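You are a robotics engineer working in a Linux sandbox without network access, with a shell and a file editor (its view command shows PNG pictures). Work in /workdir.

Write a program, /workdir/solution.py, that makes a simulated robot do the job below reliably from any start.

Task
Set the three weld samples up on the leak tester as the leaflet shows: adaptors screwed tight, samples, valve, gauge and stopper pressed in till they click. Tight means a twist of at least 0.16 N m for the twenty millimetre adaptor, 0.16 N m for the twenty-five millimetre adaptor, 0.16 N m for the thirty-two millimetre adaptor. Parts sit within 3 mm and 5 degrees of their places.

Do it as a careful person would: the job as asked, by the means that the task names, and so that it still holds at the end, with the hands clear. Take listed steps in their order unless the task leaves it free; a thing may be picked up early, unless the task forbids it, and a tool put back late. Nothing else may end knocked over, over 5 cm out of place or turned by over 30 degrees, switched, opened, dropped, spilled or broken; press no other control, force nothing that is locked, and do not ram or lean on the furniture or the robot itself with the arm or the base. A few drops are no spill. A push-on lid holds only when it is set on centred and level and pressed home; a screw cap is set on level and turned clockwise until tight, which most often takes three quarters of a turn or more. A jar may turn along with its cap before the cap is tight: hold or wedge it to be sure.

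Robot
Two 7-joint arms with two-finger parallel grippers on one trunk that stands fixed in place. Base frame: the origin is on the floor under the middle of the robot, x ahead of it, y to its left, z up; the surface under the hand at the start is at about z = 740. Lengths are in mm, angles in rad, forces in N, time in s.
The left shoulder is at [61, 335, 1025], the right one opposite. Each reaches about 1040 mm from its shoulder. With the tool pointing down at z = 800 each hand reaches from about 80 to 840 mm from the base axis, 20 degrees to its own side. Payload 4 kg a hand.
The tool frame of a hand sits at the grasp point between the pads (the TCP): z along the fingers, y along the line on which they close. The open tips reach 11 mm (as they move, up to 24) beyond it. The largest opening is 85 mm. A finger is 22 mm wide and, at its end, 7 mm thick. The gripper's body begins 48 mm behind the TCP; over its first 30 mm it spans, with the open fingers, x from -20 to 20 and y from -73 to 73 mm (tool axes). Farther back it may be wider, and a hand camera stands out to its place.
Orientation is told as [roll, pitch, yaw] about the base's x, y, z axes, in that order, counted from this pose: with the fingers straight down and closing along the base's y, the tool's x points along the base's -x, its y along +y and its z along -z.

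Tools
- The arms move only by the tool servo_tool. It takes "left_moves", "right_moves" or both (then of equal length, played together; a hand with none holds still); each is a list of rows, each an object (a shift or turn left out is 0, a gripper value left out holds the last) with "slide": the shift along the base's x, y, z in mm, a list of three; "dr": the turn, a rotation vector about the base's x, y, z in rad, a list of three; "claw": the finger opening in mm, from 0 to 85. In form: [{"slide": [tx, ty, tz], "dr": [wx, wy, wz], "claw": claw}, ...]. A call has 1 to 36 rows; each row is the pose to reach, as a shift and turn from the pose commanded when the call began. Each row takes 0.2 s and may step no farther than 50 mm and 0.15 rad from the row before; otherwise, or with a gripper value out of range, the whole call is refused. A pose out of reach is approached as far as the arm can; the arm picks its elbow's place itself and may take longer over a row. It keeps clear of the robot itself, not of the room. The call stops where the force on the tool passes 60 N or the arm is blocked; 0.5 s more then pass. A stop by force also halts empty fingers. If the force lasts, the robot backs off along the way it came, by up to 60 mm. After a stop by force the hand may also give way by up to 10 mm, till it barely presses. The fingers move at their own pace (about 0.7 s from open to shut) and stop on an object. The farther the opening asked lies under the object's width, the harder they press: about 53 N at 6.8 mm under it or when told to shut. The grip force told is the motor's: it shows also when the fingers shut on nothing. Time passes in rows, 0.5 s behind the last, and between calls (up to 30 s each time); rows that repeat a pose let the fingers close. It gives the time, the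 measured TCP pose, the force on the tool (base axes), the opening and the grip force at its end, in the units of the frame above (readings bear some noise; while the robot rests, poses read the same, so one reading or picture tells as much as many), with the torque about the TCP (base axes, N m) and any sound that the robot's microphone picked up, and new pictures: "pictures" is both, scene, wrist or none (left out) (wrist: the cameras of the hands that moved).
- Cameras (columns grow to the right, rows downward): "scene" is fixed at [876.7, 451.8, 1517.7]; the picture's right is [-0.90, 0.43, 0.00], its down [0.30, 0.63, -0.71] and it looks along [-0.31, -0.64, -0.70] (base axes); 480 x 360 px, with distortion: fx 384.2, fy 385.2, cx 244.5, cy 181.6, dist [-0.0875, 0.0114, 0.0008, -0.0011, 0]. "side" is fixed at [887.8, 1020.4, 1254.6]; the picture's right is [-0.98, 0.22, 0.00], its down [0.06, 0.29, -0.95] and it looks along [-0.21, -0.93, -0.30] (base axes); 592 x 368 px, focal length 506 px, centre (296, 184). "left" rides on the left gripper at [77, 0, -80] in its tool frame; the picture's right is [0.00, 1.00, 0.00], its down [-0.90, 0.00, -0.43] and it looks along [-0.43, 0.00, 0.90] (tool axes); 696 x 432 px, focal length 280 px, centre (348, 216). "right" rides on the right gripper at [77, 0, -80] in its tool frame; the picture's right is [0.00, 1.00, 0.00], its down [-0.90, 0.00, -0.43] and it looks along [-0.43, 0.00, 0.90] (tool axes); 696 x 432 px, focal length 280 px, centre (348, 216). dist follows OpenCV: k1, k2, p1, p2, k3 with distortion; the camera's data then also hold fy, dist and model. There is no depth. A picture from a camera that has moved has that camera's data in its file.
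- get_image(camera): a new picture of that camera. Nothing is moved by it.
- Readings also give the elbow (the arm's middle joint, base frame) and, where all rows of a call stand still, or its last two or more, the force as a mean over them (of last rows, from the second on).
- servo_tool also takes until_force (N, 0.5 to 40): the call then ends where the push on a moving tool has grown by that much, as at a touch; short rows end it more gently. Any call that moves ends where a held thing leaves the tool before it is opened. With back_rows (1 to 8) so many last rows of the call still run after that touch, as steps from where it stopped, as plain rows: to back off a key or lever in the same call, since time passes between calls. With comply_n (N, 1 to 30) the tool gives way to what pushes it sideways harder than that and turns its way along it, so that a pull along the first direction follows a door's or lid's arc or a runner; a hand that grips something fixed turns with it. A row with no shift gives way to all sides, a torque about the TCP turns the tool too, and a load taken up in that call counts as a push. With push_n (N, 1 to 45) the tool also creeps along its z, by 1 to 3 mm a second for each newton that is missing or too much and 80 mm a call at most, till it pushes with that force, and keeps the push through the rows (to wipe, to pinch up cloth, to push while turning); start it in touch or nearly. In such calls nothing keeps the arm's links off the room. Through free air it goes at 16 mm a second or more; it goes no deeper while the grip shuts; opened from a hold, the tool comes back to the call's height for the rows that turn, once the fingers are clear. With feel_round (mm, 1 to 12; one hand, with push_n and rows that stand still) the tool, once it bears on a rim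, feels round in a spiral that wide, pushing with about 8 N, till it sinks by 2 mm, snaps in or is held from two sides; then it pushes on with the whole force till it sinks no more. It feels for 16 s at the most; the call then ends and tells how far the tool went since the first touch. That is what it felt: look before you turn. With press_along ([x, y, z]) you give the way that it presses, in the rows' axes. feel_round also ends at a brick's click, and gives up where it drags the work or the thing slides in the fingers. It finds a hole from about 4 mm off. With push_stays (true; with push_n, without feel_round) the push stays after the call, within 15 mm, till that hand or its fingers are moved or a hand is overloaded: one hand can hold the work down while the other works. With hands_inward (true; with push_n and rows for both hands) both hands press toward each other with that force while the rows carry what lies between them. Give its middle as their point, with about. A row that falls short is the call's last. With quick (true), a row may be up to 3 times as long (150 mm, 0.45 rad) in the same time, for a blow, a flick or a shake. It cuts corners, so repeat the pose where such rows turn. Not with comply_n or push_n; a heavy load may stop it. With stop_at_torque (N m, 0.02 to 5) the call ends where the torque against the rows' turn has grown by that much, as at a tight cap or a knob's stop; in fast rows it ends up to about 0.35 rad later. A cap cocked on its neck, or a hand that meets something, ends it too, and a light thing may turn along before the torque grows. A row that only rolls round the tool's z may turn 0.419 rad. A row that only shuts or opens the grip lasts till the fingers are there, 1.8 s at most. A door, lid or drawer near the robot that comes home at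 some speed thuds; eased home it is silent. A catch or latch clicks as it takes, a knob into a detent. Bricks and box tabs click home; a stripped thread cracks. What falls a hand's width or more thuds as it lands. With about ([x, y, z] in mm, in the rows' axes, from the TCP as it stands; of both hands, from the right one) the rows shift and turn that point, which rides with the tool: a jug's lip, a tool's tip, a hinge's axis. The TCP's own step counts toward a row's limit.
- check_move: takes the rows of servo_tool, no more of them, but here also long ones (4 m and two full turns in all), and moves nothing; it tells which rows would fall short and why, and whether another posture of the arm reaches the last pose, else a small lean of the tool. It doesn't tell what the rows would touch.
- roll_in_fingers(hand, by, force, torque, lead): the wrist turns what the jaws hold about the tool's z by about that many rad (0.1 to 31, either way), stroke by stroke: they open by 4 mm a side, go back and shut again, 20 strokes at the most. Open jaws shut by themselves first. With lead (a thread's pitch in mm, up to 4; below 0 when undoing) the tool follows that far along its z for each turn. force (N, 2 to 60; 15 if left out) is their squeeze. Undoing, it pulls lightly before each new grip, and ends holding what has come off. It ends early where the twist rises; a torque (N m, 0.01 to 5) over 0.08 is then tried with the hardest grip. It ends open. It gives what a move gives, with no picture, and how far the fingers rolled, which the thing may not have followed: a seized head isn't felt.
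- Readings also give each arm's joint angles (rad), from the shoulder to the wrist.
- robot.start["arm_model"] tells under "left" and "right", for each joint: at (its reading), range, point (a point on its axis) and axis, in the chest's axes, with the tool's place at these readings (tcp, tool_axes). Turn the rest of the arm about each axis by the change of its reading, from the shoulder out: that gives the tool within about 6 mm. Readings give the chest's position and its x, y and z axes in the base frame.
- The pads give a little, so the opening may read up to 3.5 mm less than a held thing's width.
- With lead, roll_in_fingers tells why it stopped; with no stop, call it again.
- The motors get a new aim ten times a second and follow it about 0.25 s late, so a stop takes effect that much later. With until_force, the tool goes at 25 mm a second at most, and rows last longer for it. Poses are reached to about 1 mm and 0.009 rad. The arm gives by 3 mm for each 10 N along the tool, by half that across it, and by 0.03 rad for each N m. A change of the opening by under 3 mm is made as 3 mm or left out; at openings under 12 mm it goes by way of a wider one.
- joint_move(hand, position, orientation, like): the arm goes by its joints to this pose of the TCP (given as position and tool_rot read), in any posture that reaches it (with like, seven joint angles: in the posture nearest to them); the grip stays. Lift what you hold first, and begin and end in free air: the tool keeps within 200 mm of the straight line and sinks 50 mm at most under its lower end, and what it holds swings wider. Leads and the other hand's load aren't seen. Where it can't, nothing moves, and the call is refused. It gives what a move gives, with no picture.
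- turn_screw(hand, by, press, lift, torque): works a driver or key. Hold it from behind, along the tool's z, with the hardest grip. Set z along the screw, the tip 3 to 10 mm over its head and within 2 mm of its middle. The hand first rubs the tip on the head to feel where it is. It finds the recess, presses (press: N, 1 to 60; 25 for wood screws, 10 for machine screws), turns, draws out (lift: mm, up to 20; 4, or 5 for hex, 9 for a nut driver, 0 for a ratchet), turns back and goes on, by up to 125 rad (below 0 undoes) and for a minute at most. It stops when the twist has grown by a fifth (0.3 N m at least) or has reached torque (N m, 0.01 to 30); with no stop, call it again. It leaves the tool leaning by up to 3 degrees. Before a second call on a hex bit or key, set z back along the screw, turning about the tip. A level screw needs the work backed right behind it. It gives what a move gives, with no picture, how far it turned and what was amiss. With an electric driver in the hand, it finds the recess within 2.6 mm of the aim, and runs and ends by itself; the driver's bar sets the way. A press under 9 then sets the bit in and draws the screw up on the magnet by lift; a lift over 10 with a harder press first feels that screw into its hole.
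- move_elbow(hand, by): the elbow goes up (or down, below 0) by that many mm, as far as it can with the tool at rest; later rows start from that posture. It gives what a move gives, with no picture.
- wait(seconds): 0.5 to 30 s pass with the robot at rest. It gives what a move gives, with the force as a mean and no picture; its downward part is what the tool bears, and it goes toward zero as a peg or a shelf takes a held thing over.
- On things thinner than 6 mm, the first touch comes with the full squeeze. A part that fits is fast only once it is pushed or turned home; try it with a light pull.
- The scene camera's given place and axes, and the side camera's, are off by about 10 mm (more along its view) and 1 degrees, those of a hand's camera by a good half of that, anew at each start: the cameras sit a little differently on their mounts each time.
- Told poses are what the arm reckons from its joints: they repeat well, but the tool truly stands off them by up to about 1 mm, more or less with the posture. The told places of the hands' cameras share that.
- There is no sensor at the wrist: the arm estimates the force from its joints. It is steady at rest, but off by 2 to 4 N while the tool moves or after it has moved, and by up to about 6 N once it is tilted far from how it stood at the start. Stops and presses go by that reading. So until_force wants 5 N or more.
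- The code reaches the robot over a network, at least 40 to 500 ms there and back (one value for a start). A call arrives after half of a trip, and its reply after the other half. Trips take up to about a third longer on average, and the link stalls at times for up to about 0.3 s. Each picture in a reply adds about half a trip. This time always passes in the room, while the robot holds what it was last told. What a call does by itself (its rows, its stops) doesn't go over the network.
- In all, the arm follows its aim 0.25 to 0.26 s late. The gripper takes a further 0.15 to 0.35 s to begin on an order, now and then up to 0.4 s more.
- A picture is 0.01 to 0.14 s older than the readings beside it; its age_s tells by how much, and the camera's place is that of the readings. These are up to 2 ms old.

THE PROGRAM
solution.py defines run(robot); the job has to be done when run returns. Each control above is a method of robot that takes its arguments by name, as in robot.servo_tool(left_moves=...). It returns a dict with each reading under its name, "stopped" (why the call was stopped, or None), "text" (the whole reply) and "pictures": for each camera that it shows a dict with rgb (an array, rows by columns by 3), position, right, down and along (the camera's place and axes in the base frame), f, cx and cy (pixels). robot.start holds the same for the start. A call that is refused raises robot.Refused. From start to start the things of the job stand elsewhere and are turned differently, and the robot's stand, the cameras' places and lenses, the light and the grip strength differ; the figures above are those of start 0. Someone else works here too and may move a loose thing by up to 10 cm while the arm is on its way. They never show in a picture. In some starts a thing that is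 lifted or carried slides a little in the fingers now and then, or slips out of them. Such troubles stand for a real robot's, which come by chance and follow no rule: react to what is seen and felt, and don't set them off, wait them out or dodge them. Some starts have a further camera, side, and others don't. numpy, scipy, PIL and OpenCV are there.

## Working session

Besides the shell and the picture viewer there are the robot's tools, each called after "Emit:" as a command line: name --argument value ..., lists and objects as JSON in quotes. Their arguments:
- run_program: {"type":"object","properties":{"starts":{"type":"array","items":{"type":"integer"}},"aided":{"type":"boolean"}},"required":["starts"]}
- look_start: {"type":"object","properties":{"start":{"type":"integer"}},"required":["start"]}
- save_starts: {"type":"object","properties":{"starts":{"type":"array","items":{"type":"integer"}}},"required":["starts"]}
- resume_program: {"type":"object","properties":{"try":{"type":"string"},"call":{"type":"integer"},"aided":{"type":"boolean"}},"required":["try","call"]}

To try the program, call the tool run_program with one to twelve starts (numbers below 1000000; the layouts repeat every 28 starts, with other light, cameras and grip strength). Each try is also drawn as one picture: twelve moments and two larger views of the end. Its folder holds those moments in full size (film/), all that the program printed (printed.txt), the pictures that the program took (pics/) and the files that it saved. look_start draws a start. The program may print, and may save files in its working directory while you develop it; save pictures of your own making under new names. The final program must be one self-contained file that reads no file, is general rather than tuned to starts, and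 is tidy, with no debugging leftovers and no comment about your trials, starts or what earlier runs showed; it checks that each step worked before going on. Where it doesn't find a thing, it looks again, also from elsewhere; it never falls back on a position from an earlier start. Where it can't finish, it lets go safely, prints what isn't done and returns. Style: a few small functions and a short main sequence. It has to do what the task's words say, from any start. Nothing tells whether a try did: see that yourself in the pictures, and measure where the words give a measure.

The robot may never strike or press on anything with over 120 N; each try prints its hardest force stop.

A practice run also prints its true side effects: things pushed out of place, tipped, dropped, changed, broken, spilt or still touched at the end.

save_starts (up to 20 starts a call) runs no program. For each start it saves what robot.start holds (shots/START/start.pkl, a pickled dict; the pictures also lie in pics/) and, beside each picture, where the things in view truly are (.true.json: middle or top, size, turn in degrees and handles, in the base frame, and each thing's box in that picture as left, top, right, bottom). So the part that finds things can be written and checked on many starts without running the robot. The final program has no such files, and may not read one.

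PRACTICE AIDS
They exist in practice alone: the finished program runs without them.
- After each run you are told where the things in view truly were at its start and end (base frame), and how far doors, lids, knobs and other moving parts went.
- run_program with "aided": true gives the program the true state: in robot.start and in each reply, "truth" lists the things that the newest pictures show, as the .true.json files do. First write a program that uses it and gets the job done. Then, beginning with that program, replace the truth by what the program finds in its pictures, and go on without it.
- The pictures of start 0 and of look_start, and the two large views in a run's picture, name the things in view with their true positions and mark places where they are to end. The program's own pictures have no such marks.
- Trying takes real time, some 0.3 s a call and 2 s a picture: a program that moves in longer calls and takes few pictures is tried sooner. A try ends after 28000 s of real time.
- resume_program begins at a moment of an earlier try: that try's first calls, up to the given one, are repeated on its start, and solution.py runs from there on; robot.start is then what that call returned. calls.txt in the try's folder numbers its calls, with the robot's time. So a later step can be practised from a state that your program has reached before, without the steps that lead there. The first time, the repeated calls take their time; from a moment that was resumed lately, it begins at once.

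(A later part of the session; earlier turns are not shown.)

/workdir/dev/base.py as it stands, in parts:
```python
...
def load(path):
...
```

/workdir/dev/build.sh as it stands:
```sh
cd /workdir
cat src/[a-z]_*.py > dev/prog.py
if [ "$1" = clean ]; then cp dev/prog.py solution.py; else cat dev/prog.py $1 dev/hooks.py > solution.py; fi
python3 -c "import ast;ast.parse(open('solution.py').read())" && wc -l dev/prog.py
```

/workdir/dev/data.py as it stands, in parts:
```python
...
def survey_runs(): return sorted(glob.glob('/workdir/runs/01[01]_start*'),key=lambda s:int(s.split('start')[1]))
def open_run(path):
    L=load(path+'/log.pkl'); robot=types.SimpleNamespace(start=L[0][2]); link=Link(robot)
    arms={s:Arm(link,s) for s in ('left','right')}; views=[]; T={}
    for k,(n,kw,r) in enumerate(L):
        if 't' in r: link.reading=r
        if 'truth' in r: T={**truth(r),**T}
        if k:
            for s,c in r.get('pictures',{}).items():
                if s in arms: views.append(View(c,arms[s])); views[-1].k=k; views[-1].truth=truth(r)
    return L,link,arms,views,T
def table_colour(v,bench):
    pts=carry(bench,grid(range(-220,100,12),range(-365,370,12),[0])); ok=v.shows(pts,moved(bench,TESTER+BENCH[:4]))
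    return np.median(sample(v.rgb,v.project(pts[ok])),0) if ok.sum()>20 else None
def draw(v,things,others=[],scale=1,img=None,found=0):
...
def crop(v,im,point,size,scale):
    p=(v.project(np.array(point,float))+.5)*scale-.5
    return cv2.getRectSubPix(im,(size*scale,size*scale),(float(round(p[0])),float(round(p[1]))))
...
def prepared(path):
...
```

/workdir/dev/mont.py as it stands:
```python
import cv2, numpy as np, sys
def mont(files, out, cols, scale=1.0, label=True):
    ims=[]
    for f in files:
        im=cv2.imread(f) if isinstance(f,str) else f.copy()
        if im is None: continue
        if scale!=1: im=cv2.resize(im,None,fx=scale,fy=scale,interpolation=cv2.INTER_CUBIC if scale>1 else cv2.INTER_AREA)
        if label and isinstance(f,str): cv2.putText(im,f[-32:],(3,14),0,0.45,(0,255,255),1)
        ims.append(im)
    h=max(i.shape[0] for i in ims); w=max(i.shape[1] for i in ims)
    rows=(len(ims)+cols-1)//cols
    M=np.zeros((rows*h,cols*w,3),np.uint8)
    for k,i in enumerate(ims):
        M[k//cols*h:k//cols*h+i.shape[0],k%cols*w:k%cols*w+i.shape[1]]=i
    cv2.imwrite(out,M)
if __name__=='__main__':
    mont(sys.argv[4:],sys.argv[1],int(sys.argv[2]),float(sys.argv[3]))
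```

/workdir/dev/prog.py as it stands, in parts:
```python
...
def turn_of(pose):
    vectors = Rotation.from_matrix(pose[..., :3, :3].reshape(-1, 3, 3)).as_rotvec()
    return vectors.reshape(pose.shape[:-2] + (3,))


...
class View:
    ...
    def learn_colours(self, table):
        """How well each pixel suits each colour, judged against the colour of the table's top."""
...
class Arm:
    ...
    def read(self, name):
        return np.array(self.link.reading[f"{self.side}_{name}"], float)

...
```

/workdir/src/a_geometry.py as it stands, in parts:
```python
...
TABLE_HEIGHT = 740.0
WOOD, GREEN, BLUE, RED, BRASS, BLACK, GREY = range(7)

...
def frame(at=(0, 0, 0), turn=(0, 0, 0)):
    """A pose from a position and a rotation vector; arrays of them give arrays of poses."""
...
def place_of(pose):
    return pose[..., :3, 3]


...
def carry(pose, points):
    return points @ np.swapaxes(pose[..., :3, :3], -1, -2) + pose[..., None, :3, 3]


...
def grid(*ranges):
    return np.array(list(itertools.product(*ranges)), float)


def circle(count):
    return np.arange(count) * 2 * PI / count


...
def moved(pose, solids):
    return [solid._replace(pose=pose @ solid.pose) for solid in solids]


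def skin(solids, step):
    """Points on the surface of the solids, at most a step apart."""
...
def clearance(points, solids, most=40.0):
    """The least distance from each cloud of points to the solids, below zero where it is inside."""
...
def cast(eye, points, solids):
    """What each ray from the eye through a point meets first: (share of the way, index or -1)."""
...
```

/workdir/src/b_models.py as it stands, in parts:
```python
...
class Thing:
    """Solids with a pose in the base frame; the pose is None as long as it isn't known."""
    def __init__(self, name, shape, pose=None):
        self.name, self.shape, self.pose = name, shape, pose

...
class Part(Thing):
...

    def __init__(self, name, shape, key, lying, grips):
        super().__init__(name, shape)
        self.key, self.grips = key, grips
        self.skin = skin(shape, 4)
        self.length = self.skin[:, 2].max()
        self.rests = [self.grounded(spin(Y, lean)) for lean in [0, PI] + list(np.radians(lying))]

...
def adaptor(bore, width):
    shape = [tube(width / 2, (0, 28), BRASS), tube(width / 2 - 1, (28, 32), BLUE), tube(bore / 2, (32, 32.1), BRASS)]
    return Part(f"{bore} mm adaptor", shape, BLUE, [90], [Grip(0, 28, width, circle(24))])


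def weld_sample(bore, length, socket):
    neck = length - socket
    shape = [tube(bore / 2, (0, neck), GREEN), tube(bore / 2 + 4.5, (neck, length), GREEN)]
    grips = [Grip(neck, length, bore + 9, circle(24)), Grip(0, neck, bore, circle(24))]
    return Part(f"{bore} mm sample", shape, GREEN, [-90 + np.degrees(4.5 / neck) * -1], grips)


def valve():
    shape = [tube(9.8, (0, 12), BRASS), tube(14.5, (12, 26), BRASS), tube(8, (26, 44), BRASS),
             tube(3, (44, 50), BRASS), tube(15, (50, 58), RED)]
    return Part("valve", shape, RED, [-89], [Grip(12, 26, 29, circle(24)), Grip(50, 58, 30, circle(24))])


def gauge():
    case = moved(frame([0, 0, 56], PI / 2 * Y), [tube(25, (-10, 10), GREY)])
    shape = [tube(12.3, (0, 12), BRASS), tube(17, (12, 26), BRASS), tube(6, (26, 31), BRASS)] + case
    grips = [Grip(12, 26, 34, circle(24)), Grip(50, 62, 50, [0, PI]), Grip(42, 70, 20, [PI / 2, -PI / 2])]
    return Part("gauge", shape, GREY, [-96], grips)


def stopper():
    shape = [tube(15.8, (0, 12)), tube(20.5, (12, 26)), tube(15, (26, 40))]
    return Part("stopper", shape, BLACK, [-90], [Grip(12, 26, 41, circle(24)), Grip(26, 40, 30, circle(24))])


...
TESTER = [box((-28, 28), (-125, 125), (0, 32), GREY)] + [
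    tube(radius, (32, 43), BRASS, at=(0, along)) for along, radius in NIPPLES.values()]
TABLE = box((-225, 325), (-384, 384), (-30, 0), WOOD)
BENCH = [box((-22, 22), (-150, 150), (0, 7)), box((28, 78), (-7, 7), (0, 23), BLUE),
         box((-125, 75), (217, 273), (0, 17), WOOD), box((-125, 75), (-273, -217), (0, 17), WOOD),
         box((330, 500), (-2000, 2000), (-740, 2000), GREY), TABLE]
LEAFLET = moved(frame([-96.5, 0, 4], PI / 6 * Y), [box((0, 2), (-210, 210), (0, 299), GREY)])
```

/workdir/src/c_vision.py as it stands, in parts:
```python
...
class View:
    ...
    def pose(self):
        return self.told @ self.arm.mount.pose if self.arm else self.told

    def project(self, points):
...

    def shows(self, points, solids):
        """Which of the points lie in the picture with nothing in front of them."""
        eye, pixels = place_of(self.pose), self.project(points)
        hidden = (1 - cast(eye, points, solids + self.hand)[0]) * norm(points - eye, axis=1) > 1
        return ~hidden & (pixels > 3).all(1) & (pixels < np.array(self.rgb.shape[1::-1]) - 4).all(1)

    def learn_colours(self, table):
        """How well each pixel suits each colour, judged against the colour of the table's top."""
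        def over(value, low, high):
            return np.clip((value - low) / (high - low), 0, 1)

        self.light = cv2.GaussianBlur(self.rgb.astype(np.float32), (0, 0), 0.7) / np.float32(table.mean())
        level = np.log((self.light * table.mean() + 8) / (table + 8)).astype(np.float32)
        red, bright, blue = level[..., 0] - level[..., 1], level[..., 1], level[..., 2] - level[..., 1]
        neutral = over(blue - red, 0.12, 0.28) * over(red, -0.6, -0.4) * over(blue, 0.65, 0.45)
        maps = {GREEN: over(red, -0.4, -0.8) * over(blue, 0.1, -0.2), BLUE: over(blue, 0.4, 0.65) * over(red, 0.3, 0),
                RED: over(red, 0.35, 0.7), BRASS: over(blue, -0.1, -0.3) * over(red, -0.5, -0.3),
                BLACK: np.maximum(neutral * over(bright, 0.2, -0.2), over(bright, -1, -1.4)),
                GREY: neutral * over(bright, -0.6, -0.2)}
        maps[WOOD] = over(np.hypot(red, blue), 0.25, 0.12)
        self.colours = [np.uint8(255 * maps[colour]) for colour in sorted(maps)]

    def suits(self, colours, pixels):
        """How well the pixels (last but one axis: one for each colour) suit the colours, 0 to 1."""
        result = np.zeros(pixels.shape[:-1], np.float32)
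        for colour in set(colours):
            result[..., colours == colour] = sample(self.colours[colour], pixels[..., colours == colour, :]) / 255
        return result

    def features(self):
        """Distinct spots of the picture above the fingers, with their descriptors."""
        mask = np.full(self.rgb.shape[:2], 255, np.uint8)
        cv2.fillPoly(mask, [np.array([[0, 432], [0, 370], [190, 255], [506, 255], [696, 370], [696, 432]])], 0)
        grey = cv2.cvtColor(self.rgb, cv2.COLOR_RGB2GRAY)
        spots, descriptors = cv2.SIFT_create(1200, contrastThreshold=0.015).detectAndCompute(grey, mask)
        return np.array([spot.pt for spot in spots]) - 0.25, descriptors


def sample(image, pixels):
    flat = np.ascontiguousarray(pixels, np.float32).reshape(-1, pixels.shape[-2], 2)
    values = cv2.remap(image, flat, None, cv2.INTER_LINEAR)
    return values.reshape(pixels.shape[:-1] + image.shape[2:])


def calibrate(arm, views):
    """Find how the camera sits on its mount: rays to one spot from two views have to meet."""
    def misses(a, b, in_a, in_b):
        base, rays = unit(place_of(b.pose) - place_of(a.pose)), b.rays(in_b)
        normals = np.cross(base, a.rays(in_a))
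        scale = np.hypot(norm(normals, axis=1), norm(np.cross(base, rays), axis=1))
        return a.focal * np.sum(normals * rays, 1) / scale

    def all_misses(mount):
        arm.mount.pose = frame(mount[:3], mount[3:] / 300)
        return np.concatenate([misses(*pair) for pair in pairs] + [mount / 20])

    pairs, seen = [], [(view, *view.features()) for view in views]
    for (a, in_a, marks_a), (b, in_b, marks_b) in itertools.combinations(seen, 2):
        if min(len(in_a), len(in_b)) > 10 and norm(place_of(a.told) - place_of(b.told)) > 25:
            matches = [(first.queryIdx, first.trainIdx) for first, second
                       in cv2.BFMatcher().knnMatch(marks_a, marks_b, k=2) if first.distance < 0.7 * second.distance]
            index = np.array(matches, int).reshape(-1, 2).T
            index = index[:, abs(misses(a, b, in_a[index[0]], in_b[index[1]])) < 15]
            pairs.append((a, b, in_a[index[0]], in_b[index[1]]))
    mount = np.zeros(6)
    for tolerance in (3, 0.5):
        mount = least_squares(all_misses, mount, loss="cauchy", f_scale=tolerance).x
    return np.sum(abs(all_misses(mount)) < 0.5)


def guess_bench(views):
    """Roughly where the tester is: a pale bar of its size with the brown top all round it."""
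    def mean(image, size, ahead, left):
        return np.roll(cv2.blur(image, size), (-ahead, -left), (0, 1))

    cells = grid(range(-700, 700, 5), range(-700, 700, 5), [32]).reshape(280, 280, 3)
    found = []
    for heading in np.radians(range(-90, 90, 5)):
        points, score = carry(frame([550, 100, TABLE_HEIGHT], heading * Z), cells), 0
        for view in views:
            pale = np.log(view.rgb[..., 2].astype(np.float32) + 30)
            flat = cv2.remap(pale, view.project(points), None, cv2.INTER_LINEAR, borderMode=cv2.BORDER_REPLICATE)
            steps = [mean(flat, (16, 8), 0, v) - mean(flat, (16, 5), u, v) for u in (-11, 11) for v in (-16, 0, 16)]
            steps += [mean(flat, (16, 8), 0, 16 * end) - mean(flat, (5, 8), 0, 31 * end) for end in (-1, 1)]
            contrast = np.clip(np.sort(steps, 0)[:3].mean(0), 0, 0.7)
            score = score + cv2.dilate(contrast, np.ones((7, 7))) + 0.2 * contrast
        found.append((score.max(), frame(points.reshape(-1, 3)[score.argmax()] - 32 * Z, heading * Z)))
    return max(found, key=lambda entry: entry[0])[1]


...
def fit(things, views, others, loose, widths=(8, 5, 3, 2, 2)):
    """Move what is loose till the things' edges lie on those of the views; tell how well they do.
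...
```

```bash
cd /workdir; python3 - <<'E'
s=open('src/a_geometry.py').read()
s=s.replace("WOOD, GREEN, BLUE, RED, BRASS, BLACK, GREY = range(7)","GREEN, BLUE, RED, GREY, BLACK, BRASS, WOOD = range(7)  # the most telling colours first")
open('src/a_geometry.py','w').write(s)
s=open('src/b_models.py').read()
s=s.replace("(-384, 384)","(-385, 385)")
s=s.replace("def __init__(self, name, shape, key, lying, grips):","def __init__(self, name, shape, lying, grips):").replace("self.key, self.grips = key, grips","self.grips = grips")
s=s.replace("shape, BLUE, [90]","shape, [-90]").replace("shape, GREEN, [-90 + np.degrees(4.5 / neck) * -1]","shape, [-90 + np.degrees(4.5 / neck)]").replace("shape, RED, ","shape, ").replace("shape, GREY, ","shape, ").replace("shape, BLACK, ","shape, ")
open('src/b_models.py','w').write(s)
s=open('src/c_vision.py').read()
i=s.index("    def features(self):"); j=s.index("def sample(")
s=s[:i].rstrip()+"\n\n\n"+s[j:]
i=s.index("def calibrate("); j=s.index("def guess_bench(")
s=s[:i]+s[j:]
s+='''def guesses(part, rest, views, others, cells):
    """The likeliest poses of a part that rests in this way over one of the cells, by its colours."""
    eye, below = 5000 * Z, grid(range(-48, 49, 6), range(-24, 25, 6), [0])
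    share, hit = cast(eye, below, moved(rest, part.shape))
    points = eye + (below[hit >= 0] - eye) * share[hit >= 0, None]
    colours = np.array([solid.colour for solid in part.shape])[hit[hit >= 0]]
    weights = 1 / np.bincount(colours)[colours] / len(set(colours))
    telling = points[colours == colours.min()]
    anchor = telling[norm(telling - telling.mean(0), axis=1).argmin()]
    spots = cells + anchor[2] * Z
    suit = np.array([view.suits(np.array([colours.min()]), view.project(spots[:, None]))[:, 0] for view in views])
    spots, suit = spots[suit.max(0) > 0.5], suit[:, suit.max(0) > 0.5]
    seen = np.array([view.shows(spots, others) for view in views])
    support = (suit * seen).sum(0) / (seen.sum(0) + 0.5)
    best = np.argsort(-support)[:min(500, np.sum(support > 0.3))]
    if not len(best):
        return []
    poses = frame(spots[best, None], np.outer(circle(20), Z)) @ frame(-anchor)
    score = np.zeros(poses.shape[:2])
    for view, shown in zip(views, seen[:, best]):
        if shown.any():
            score[shown] += view.suits(colours, view.project(carry(poses[shown], points))) @ weights
    score, poses = (score / (seen[:, best].sum(0)[:, None] + 0.5)).ravel(), poses.reshape(-1, 4, 4) @ rest
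    ends, found = carry(poses, np.outer([0, part.length], Z)), []
    while len(found) < 3 and score.max() > 0.3:
        index = score.argmax()
        found.append((score[index], poses[index]))
        score[norm(ends - ends[index], axis=2).max(1) < 25] = 0
    return found


def refine(part, views, others, spread=5, widths=(6, 4, 3, 2, 2)):
    """Fit a part that lies about to the nearest views that show it; tell how well it fits."""
    marks = carry(part.pose, part.skin[::len(part.skin) // 12])
    views = [view for view in views if view.shows(marks, others).mean() > 0.5]
    views = sorted(views, key=lambda view: norm(place_of(view.pose) - part.middle))[:4]
    loose = (part, frame(part.middle), [spread, spread, 2, 0.04, 0.04, spread / 30])
    return fit([part], views, others, [loose], widths) if views else 0


def search(part, views, others, cells):
    """Put the part where it best fits the views; tell how well it fits there."""
    found = [guess for rest in part.rests for guess in guesses(part, rest, views, others, cells)]
    results = [(0, None)]
    for _, part.pose in sorted(found, key=lambda guess: -guess[0])[:6]:
        quality = refine(part, views, others)
        if clearance(carry(part.pose, part.skin), others) > -6:
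            results.append((quality, part.pose))
    search.results = results
    quality, part.pose = max(results, key=lambda result: result[0])
    return quality


'''
open('src/c_vision.py','w').write(s)
E
sh dev/build.sh
cat >> dev/data.py <<'E'
def make_parts(): return dict(s32=weld_sample(32,90,34),s25=weld_sample(25,96,33),s20=weld_sample(20,84,32),a32=adaptor(32,46),a25=adaptor(25,39),a20=adaptor(20,34),val=valve(),gau=gauge(),sto=stopper())
E
cat > dev/t11.py <<'E'
from data import *
runs=survey_runs()[int(sys.argv[1])::int(sys.argv[2])]
for path in runs:
    L,link,arms,views,T,b,leaf,q=prepared(path); views=views[:6]
    parts=make_parts(); cells=carry(b.pose,grid(range(-235,330,5),range(-395,400,5),[0])); s=path.split('start')[1]; t=time.time()
    for k,p in parts.items():
        others=b.solids+moved(b.pose,BENCH[:4])+leaf.solids+[x for o in parts.values() if o is not p for x in o.solids]
        q=search(p,views,others,cells)
        if p.pose is None: s+=f' {k}:NONE'; continue
        sec=max([r[0] for r in P.search.results if r[1] is not None and norm(carry(r[1],np.outer([0,p.length],Z))-carry(p.pose,np.outer([0,p.length],Z)),axis=1).max()>10]+[0])
        e=p.middle-T[k]['centre']; tilt=np.degrees(np.arccos(p.pose[2,2]))-T[k]['tilt']
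        s+=f' {k}:{q*100:.0f}/{sec*100:.0f}'+(f'!({e[0]:.0f},{e[1]:.0f},{e[2]:.0f};{tilt:.0f})' if norm(e)>2 or abs(tilt)>3 else '')
    print(s,'%.0fs'%(time.time()-t),flush=True)
    pickle.dump((b.pose,leaf.pose,{k:p.pose for k,p in parts.items()},{s:a.mount.pose for s,a in arms.items()}),open(path+'/fit.pkl','wb'))
E
python3 dev/t11.py 0 2 & python3 dev/t11.py 1 2; wait
```

```text
665 dev/prog.py
1 s32:44/23!(1,-2,-1;0) s25:45/23!(1,-0,-2;-0) s20:55/17 a32:34/11 a25:33/11 a20:15/14!(219,-35,-2;180) val:40/12!(2,-1,-1;-1) gau:10/0!(244,108,25;-96) sto:7/7!(-240,-161,-0;0) 6s
0 s32:47/23!(1,-1,-2;1) s25:51/30 s20:56/24!(-0,-2,1;-1) a32:42/11!(-0,-3,0;0) a25:35/13 a20:34/23 val:30/18 gau:34/13 sto:8/8!(-78,170,-0;180) 7s
3 s32:57/16!(1,1,-2;1) s25:58/27 s20:50/0 a32:45/12!(0,0,-2;1) a25:48/14 a20:43/18 val:41/12!(-2,1,-2;0) gau:34/19 sto:11/10!(-279,-141,-0;90) 7s
2 s32:52/27 s25:54/28!(-0,-1,-2;-1) s20:53/24!(0,-0,-3;-1) a32:47/12!(0,-2,-2;1) a25:45/18!(0,-1,-2;1) a20:27/19!(133,47,-3;180) val:46/24!(-0,-1,-3;-1) gau:NONE sto:42/39!(-0,-1,-5;179) 6s
5 s32:47/25 s25:25/8 s20:49/22!(1,0,-2;-0) a32:39/18 a25:40/16 a20:40/18 val:42/22 gau:33/13 sto:11/9!(-307,150,0;180) 6s
4 s32:59/40 s25:60/23!(-1,-0,-3;1) s20:56/17 a32:50/15 a25:52/14 a20:49/21 val:42/21 gau:35/16 sto:47/45 7s
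7 s32:44/19!(0,-3,1;-1) s25:56/22 s20:61/0 a32:40/19 a25:47/14 a20:48/17 val:45/20 gau:35/14 sto:14/9!(-155,-50,-0;180) 6s
6 s32:61/30 s25:69/34 s20:65/28 a32:48/20 a25:50/16 a20:51/21 val:51/20 gau:16/16!(10,-1,-0;-0) sto:57/56!(0,-0,-2;179) 7s
9 s32:57/28 s25:59/31 s20:67/26 a32:54/15 a25:49/16 a20:46/19 val:43/18 gau:39/19 sto:9/9!(-60,25,1;180) 7s
8 s32:63/29 s25:65/30!(0,1,-1;0) s20:59/36 a32:50/18!(-0,2,-2;1) a25:45/19 a20:43/27 val:50/17 gau:NONE sto:54/10 6s
11 s32:47/26 s25:53/25!(0,0,-3;-0) s20:51/0!(1,-1,-1;1) a32:43/11 a25:43/14 a20:20/13!(-131,-112,0;180) val:34/19 gau:NONE sto:8/8!(-330,180,0;90) 6s
10 s32:62/31!(1,2,-1;1) s25:63/31!(1,1,-2;-0) s20:64/13 a32:52/16!(0,1,-2;0) a25:45/22 a20:47/31 val:48/19!(-1,0,-2;0) gau:42/20 sto:57/56!(1,1,-2;180) 7s
13 s32:56/27 s25:66/32!(-0,1,-1;-1) s20:56/0 a32:44/18 a25:41/15!(-0,1,-2;0) a20:45/25 val:47/18!(-1,2,-1;-0) gau:43/18!(0,2,-2;2) sto:51/49 6s
12 s32:47/16 s25:52/23 s20:50/14 a32:32/13 a25:39/16!(1,-2,0;1) a20:22/16!(-27,-329,0;179) val:36/20!(2,-2,-1;0) gau:NONE sto:13/12!(-114,33,1;180) 6s
14 s32:55/31 s25:54/28 s20:55/0 a32:48/18 a25:47/19 a20:20/18!(-17,231,1;180) val:13/0!(160,-227,14;91) gau:NONE sto:50/50!(-1,-1,-1;179) 6s
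```

```bash
cd /workdir; cat >> dev/data.py <<'E'
PAL=np.array([[0,255,0],[255,60,0],[0,0,255],[255,255,255],[255,0,255],[0,200,255],[40,60,80]])
def classes(v): return np.clip(np.tensordot(np.dstack(v.colours)/255,PAL,1),0,255).astype(np.uint8)
def restored(path):
    L,link,arms,views,T=open_run(path); bp,lp,pp,mp=pickle.load(open(path+'/fit.pkl','rb'))
    for s,a in arms.items(): a.mount.pose=mp[s]
    last={}
    for v in views:
        c=table_colour(v,bp); last[v.arm]=c if c is not None else last[v.arm]; v.learn_colours(last[v.arm])
    parts=make_parts()
    for k in parts: parts[k].pose=pp[k]
    return views,T,Thing('b',TESTER+[TABLE],bp),Thing('l',LEAFLET,lp),parts,arms
E
cat > dev/t12.py <<'E'
from data import *
ims=[]
for n,k in ((1,'sto'),(1,'gau'),(1,'a20'),(12,'gau'),(12,'sto'),(14,'val'),(6,'gau')):
    views,T,b,leaf,parts,arms=restored([p for p in survey_runs() if p.endswith(f'start{n}')][0])
    for v in views[:6]: ims+=[crop(v,cv2.resize(im,None,fx=2,fy=2),T[k]['centre'],60,2) for im in (v.rgb[...,::-1].copy(),classes(v))]
mont(ims,'dev/m.png',12)
E
python3 dev/t12.py
```

```text
(no output)
```

View /workdir/dev/m.png

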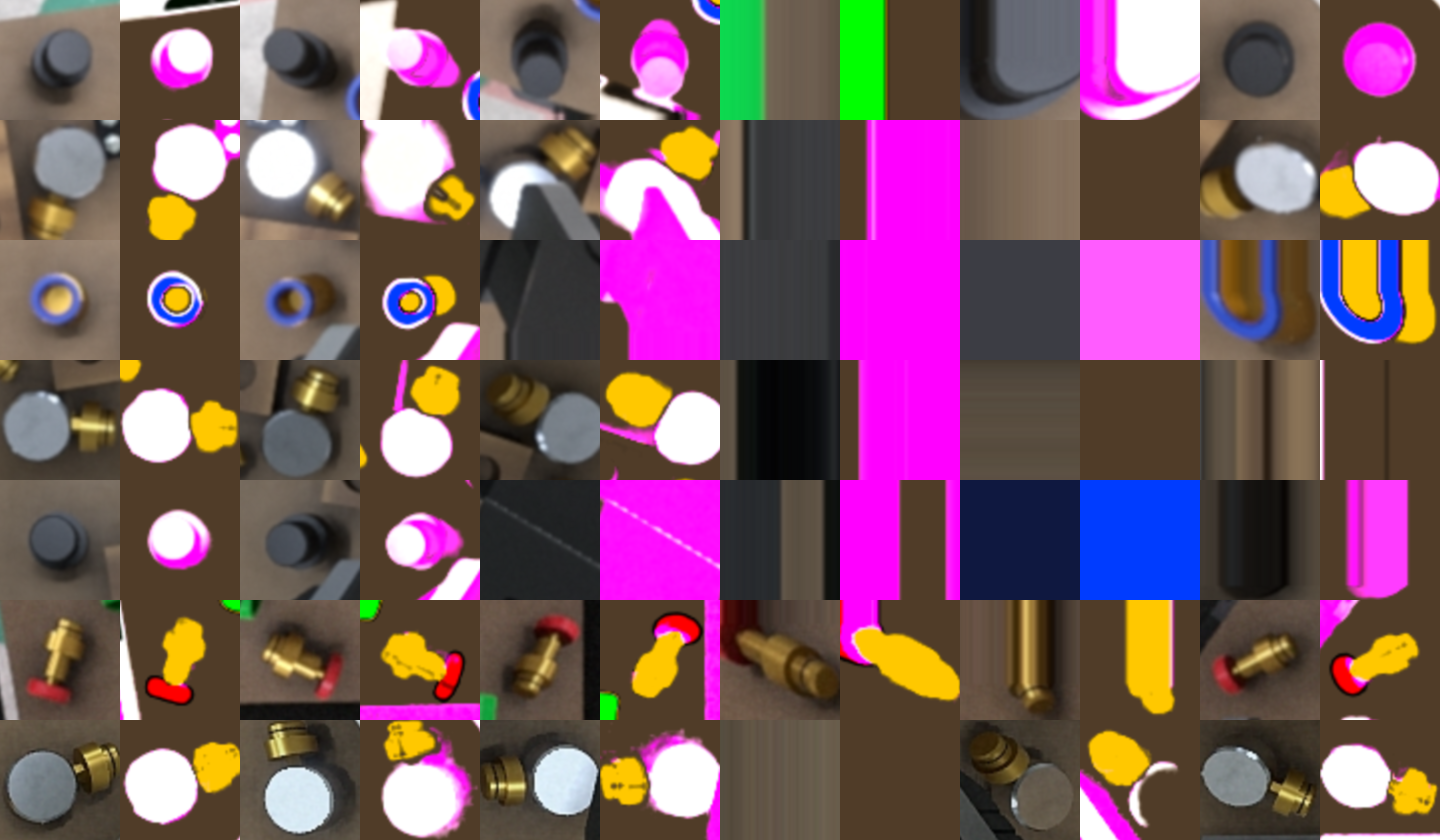

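```bash
cd /workdir; python3 - <<'E'
s=open('src/c_vision.py').read()
old=s[s.index("    def shows("):s.index("    def learn_colours")]
new='''    def shows(self, points, solids, colour=None):
        """Which points lie in the picture unhidden; with a colour: and before a thing of another."""
        eye, pixels = place_of(self.pose), self.project(points)
        share, hit = cast(eye, points, solids + self.hand)
        shown = (1 - share) * norm(points - eye, axis=1) < 1
        if colour is not None:
            shown &= np.array([solid.colour for solid in solids + self.hand] + [colour])[hit] != colour
        return shown & (pixels > 3).all(1) & (pixels < np.array(self.rgb.shape[1::-1]) - 4).all(1)

'''
s=s.replace(old,new)
s=s.replace("seen = np.array([view.shows(spots, others) for view in views])","seen = np.array([view.shows(spots, others, colours.min()) for view in views])")
open('src/c_vision.py','w').write(s)
E
sh dev/build.sh; python3 dev/t11.py 0 2 & python3 dev/t11.py 1 2; wait
cat > dev/t13.py <<'E'
from data import *
L,link,arms,views,T=open_run('runs/004_start6'); a=arms['right']; views=[v for v in views if v.arm is a][:-5]
b=Thing('b',TESTER+[TABLE],frame([520.2,-25,740])); leaf=Thing('l',LEAFLET,frame([740,-7,740],.017*Z))
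for v in views: v.learn_colours(table_colour(v,b.pose))
print(fit([b],views,leaf.solids,[(b,b.pose,[3,3,.3,0,0,D]),(a.mount,a.mount.pose,[4,4,8,.5*D,.5*D,.5*D])],(12,8,6,4,3,2,2)),place_of(b.pose),place_of(a.mount.pose),np.degrees(turn_of(a.mount.pose)))
parts=make_parts(); pp=pickle.load(open('runs/011_start6/fit.pkl','rb'))[2]; ims=[]
for k,p in parts.items(): p.pose=pp[k]
for k,p in parts.items():
    others=b.solids+leaf.solids+[x for o in parts.values() if o is not p for x in o.solids]
    q=refine(p,views,others); print(k,'%.2f'%q,p.middle-T[k]['centre'],np.degrees(np.arccos(p.pose[2,2])).round(1))
    vs=sorted([v for v in views if v.shows(carry(p.pose,p.skin[::50]),others).mean()>.8],key=lambda v:norm(place_of(v.pose)-p.middle))[:3]
    if k not in('a25','s25','a20'):
      for v in vs:
        v.rgb=(255*(v.rgb/255)**.6).astype(np.uint8); sz=int(np.clip(1.35*max(p.length,50)*280/norm(place_of(v.pose)-p.middle),40,300))
        ims.append(cv2.resize(crop(v,draw(v,[p],others,3),p.middle,sz,3),(280,280),interpolation=cv2.INTER_AREA)); v.rgb=(255*(v.rgb/255)**(1/.6)).astype(np.uint8)
mont(ims,'dev/m.png',6)
E
python3 dev/t13.py
```

```text
668 dev/prog.py
1 s32:44/23!(1,-2,-1;0) s25:45/23!(1,-0,-2;-0) s20:55/22 a32:34/11 a25:33/11 a20:15/14!(219,-35,-2;180) val:40/12!(2,-1,-1;-1) gau:10/0!(-7,16,25;82) sto:46/44!(1,-0,-3;179) 6s
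0 s32:47/23!(1,-1,-2;1) s25:51/30 s20:56/24!(-0,-2,1;-1) a32:42/11!(-0,-3,0;0) a25:35/13 a20:34/23 val:30/18 gau:34/21 sto:42/41 7s
3 s32:57/16!(1,1,-2;1) s25:58/27 s20:50/24 a32:45/12!(0,0,-2;1) a25:48/14 a20:43/18 val:41/12!(-2,1,-2;0) gau:34/19 sto:54/54 6s
2 s32:52/27 s25:54/28!(-0,-1,-2;-1) s20:53/24!(0,-0,-3;-1) a32:47/12!(0,-2,-2;1) a25:45/18!(0,-1,-2;1) a20:27/19!(133,47,-3;180) val:46/24!(-0,-1,-3;-1) gau:NONE sto:42/39!(-0,-1,-5;179) 6s
5 s32:47/25 s25:59/25 s20:49/23!(1,0,-2;-0) a32:39/18 a25:40/16 a20:40/18 val:42/22 gau:33/22 sto:45/44 6s
4 s32:59/40 s25:60/23!(-1,-0,-3;1) s20:56/23 a32:50/15 a25:52/14 a20:49/21 val:42/21 gau:35/16 sto:47/45 6s
7 s32:44/19!(0,-3,1;-1) s25:56/22 s20:61/21 a32:40/19 a25:47/14 a20:48/17 val:45/20 gau:35/11 sto:47/47 6s
6 s32:61/30 s25:69/34 s20:65/28 a32:48/20 a25:50/16 a20:51/21 val:51/20 gau:39/16 sto:57/56!(0,-0,-2;179) 6s
9 s32:57/28 s25:59/31 s20:67/26 a32:54/15 a25:49/16 a20:46/19 val:43/17 gau:39/19 sto:52/50 7s
8 s32:63/29 s25:65/30!(0,1,-1;0) s20:59/26 a32:50/18!(-0,2,-2;1) a25:45/19 a20:43/27 val:50/17 gau:42/22 sto:54/53 6s
11 s32:47/26 s25:53/25!(0,0,-3;-0) s20:51/27!(1,-1,-1;1) a32:43/11 a25:43/14 a20:39/20 val:34/19 gau:29/14 sto:49/47 6s
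10 s32:62/31!(1,2,-1;1) s25:63/31!(1,1,-2;-0) s20:64/29 a32:52/16!(0,1,-2;0) a25:45/22 a20:47/31 val:48/16!(-1,0,-2;0) gau:42/22 sto:57/56!(1,1,-2;180) 6s
13 s32:56/27 s25:66/32!(-0,1,-1;-1) s20:56/26 a32:44/18 a25:41/15!(-0,1,-2;0) a20:45/25 val:47/18!(-1,2,-1;-0) gau:43/15!(0,2,-2;2) sto:51/49 6s
12 s32:47/16 s25:52/26 s20:50/24 a32:32/13 a25:39/16!(1,-2,0;1) a20:36/22 val:36/21!(2,-2,-1;0) gau:37/13!(2,-3,0;-0) sto:43/41 6s
14 s32:55/31 s25:54/28 s20:55/26 a32:48/18 a25:47/19 a20:20/18!(-17,231,1;180) val:13/8!(160,-227,14;91) gau:35/23 sto:50/50!(-1,-1,-1;179) 5s
0.5408547698087695 [520.72 -25.22 740.35] [-0.1  -0.28  7.19] [-0.18 -0.11  0.1 ]
s32 0.52 [ 1.56  2.4  -1.5 ] 85.6
s25 0.50 [ 0.33  0.82 -1.32] 85.9
s20 0.63 [ 0.71 -0.49 -0.95] 84.3
a32 0.36 [ 0.84 -0.82 -1.13] 2.3
a25 0.00 [ 0.78 -0.57 -1.1 ] 0.7
a20 0.38 [ 0.82 -0.49 -0.49] 0.7
val 0.44 [ 2.19  0.53 -0.92] 89.2
gau 0.33 [ 0.42  0.04 -0.82] 95.5
sto 0.41 [ 0.43 -0.32 -1.72] 179.8
```

View /workdir/dev/m.png

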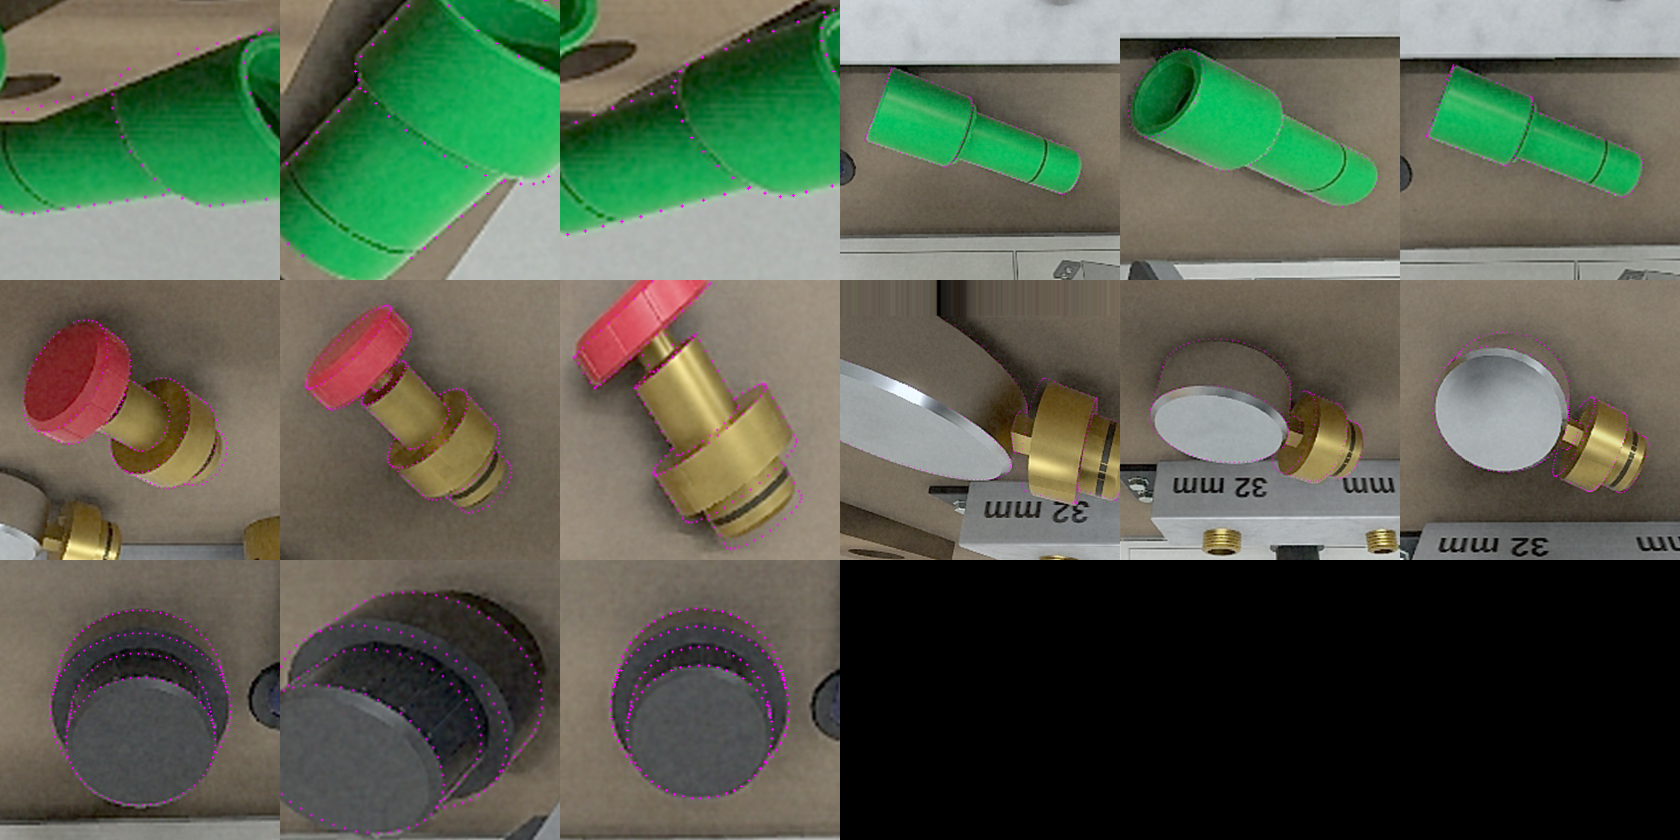

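```bash
cd /workdir; cat > dev/t14.py <<'E'
from data import *
for n,k in ((1,'a20'),(1,'gau'),(2,'a20'),(2,'gau'),(14,'a20'),(14,'val')):
    views,T,b,leaf,parts,arms=restored([p for p in survey_runs() if p.endswith(f'start{n}')][0]); views=views[:6]
    cells=carry(b.pose,grid(range(-235,330,5),range(-395,400,5),[0])); p=parts[k]
    others=b.solids+moved(b.pose,BENCH[:4])+leaf.solids+[x for kk,o in parts.items() if o is not p and o.pose is not None and norm(o.middle-T[kk]['centre'])<8 for x in o.solids]
    print(n,k,'shown',[int(v.shows(np.array([T[k]['centre']])+[0,0,18],others)[0]) for v in views],{kk:round(float(norm(o.middle-T[k]['centre']))) for kk,o in parts.items() if o.pose is not None and norm(o.middle-T[k]['centre'])<60})
    for i,rest in enumerate(p.rests):
        for sc,p.pose in guesses(p,rest,views,others,cells):
            e=norm(p.middle-T[k]['centre']); q=refine(p,views,others)
            if e<30: print('   rest',i,'score %.2f err %.0f -> q %.2f err %.1f clear %.1f'%(sc,e,q,norm(p.middle-T[k]['centre']),clearance(carry(p.pose,p.skin),others)))
E
python3 dev/t14.py; python3 - <<'E'
import sys; sys.path.insert(0,'/workdir/dev')
from data import *
ims=[]
for r in ('006','007','008'):
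    try: L=load(f'/workdir/runs/{r}_start6/log.pkl')
    except Exception as e: print(e); continue
    for k,(n,kw,rp) in enumerate(L):
        for s,c in rp.get('pictures',{}).items():
            if s=='left' and k and 't' in rp and rp['left_grip_force']>20:
                im=(255*(c['rgb'][130:432,200:500,::-1]/255)**.6).astype(np.uint8); cv2.putText(im,f'{r} {k}',(3,14),0,.5,(0,255,255)); ims.append(im)
mont(ims[-10:],'/workdir/dev/m.png',5,1.1); print(len(ims))
E
```

```text
1 a20 shown [1, 1, 0, 0, 0, 0] {}
   rest 0 score 0.53 err 3 -> q 0.34 err 1.6 clear -1.1
1 gau shown [1, 1, 0, 0, 0, 1] {'a20': 23, 'gau': 31}
   rest 0 score 0.32 err 28 -> q 0.04 err 27.0 clear 0.0
   rest 2 score 0.73 err 2 -> q 0.29 err 1.8 clear -1.0
   rest 2 score 0.61 err 13 -> q 0.15 err 7.5 clear -1.9
   rest 2 score 0.53 err 13 -> q 0.09 err 14.6 clear -8.0
2 a20 shown [1, 1, 1, 0, 1, 1] {}
   rest 0 score 0.62 err 2 -> q 0.41 err 1.7 clear -0.3
2 gau shown [1, 1, 1, 0, 1, 1] {'a20': 22}
   rest 2 score 0.77 err 5 -> q 0.36 err 3.0 clear -1.3
   rest 2 score 0.64 err 12 -> q 0.15 err 11.7 clear -0.2
   rest 2 score 0.52 err 16 -> q 0.14 err 10.2 clear 0.1
14 a20 shown [1, 1, 0, 0, 0, 0] {}
   rest 0 score 0.57 err 2 -> q 0.41 err 1.4 clear 0.7
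14 val shown [1, 1, 1, 1, 0, 1] {'a20': 11}
   rest 1 score 0.51 err 19 -> q 0.12 err 19.3 clear -0.1
   rest 2 score 0.78 err 2 -> q 0.38 err 0.8 clear -0.4
   rest 2 score 0.56 err 9 -> q 0.28 err 4.8 clear -0.2
   rest 2 score 0.49 err 9 -> q 0.13 err 10.0 clear 0.3Traceback (most recent call last):
  File "<stdin>", line 11, in <module>
  File "/workdir/dev/mont.py", line 10, in mont
    h=max(i.shape[0] for i in ims); w=max(i.shape[1] for i in ims)
ValueError: max() iterable argument is empty
```

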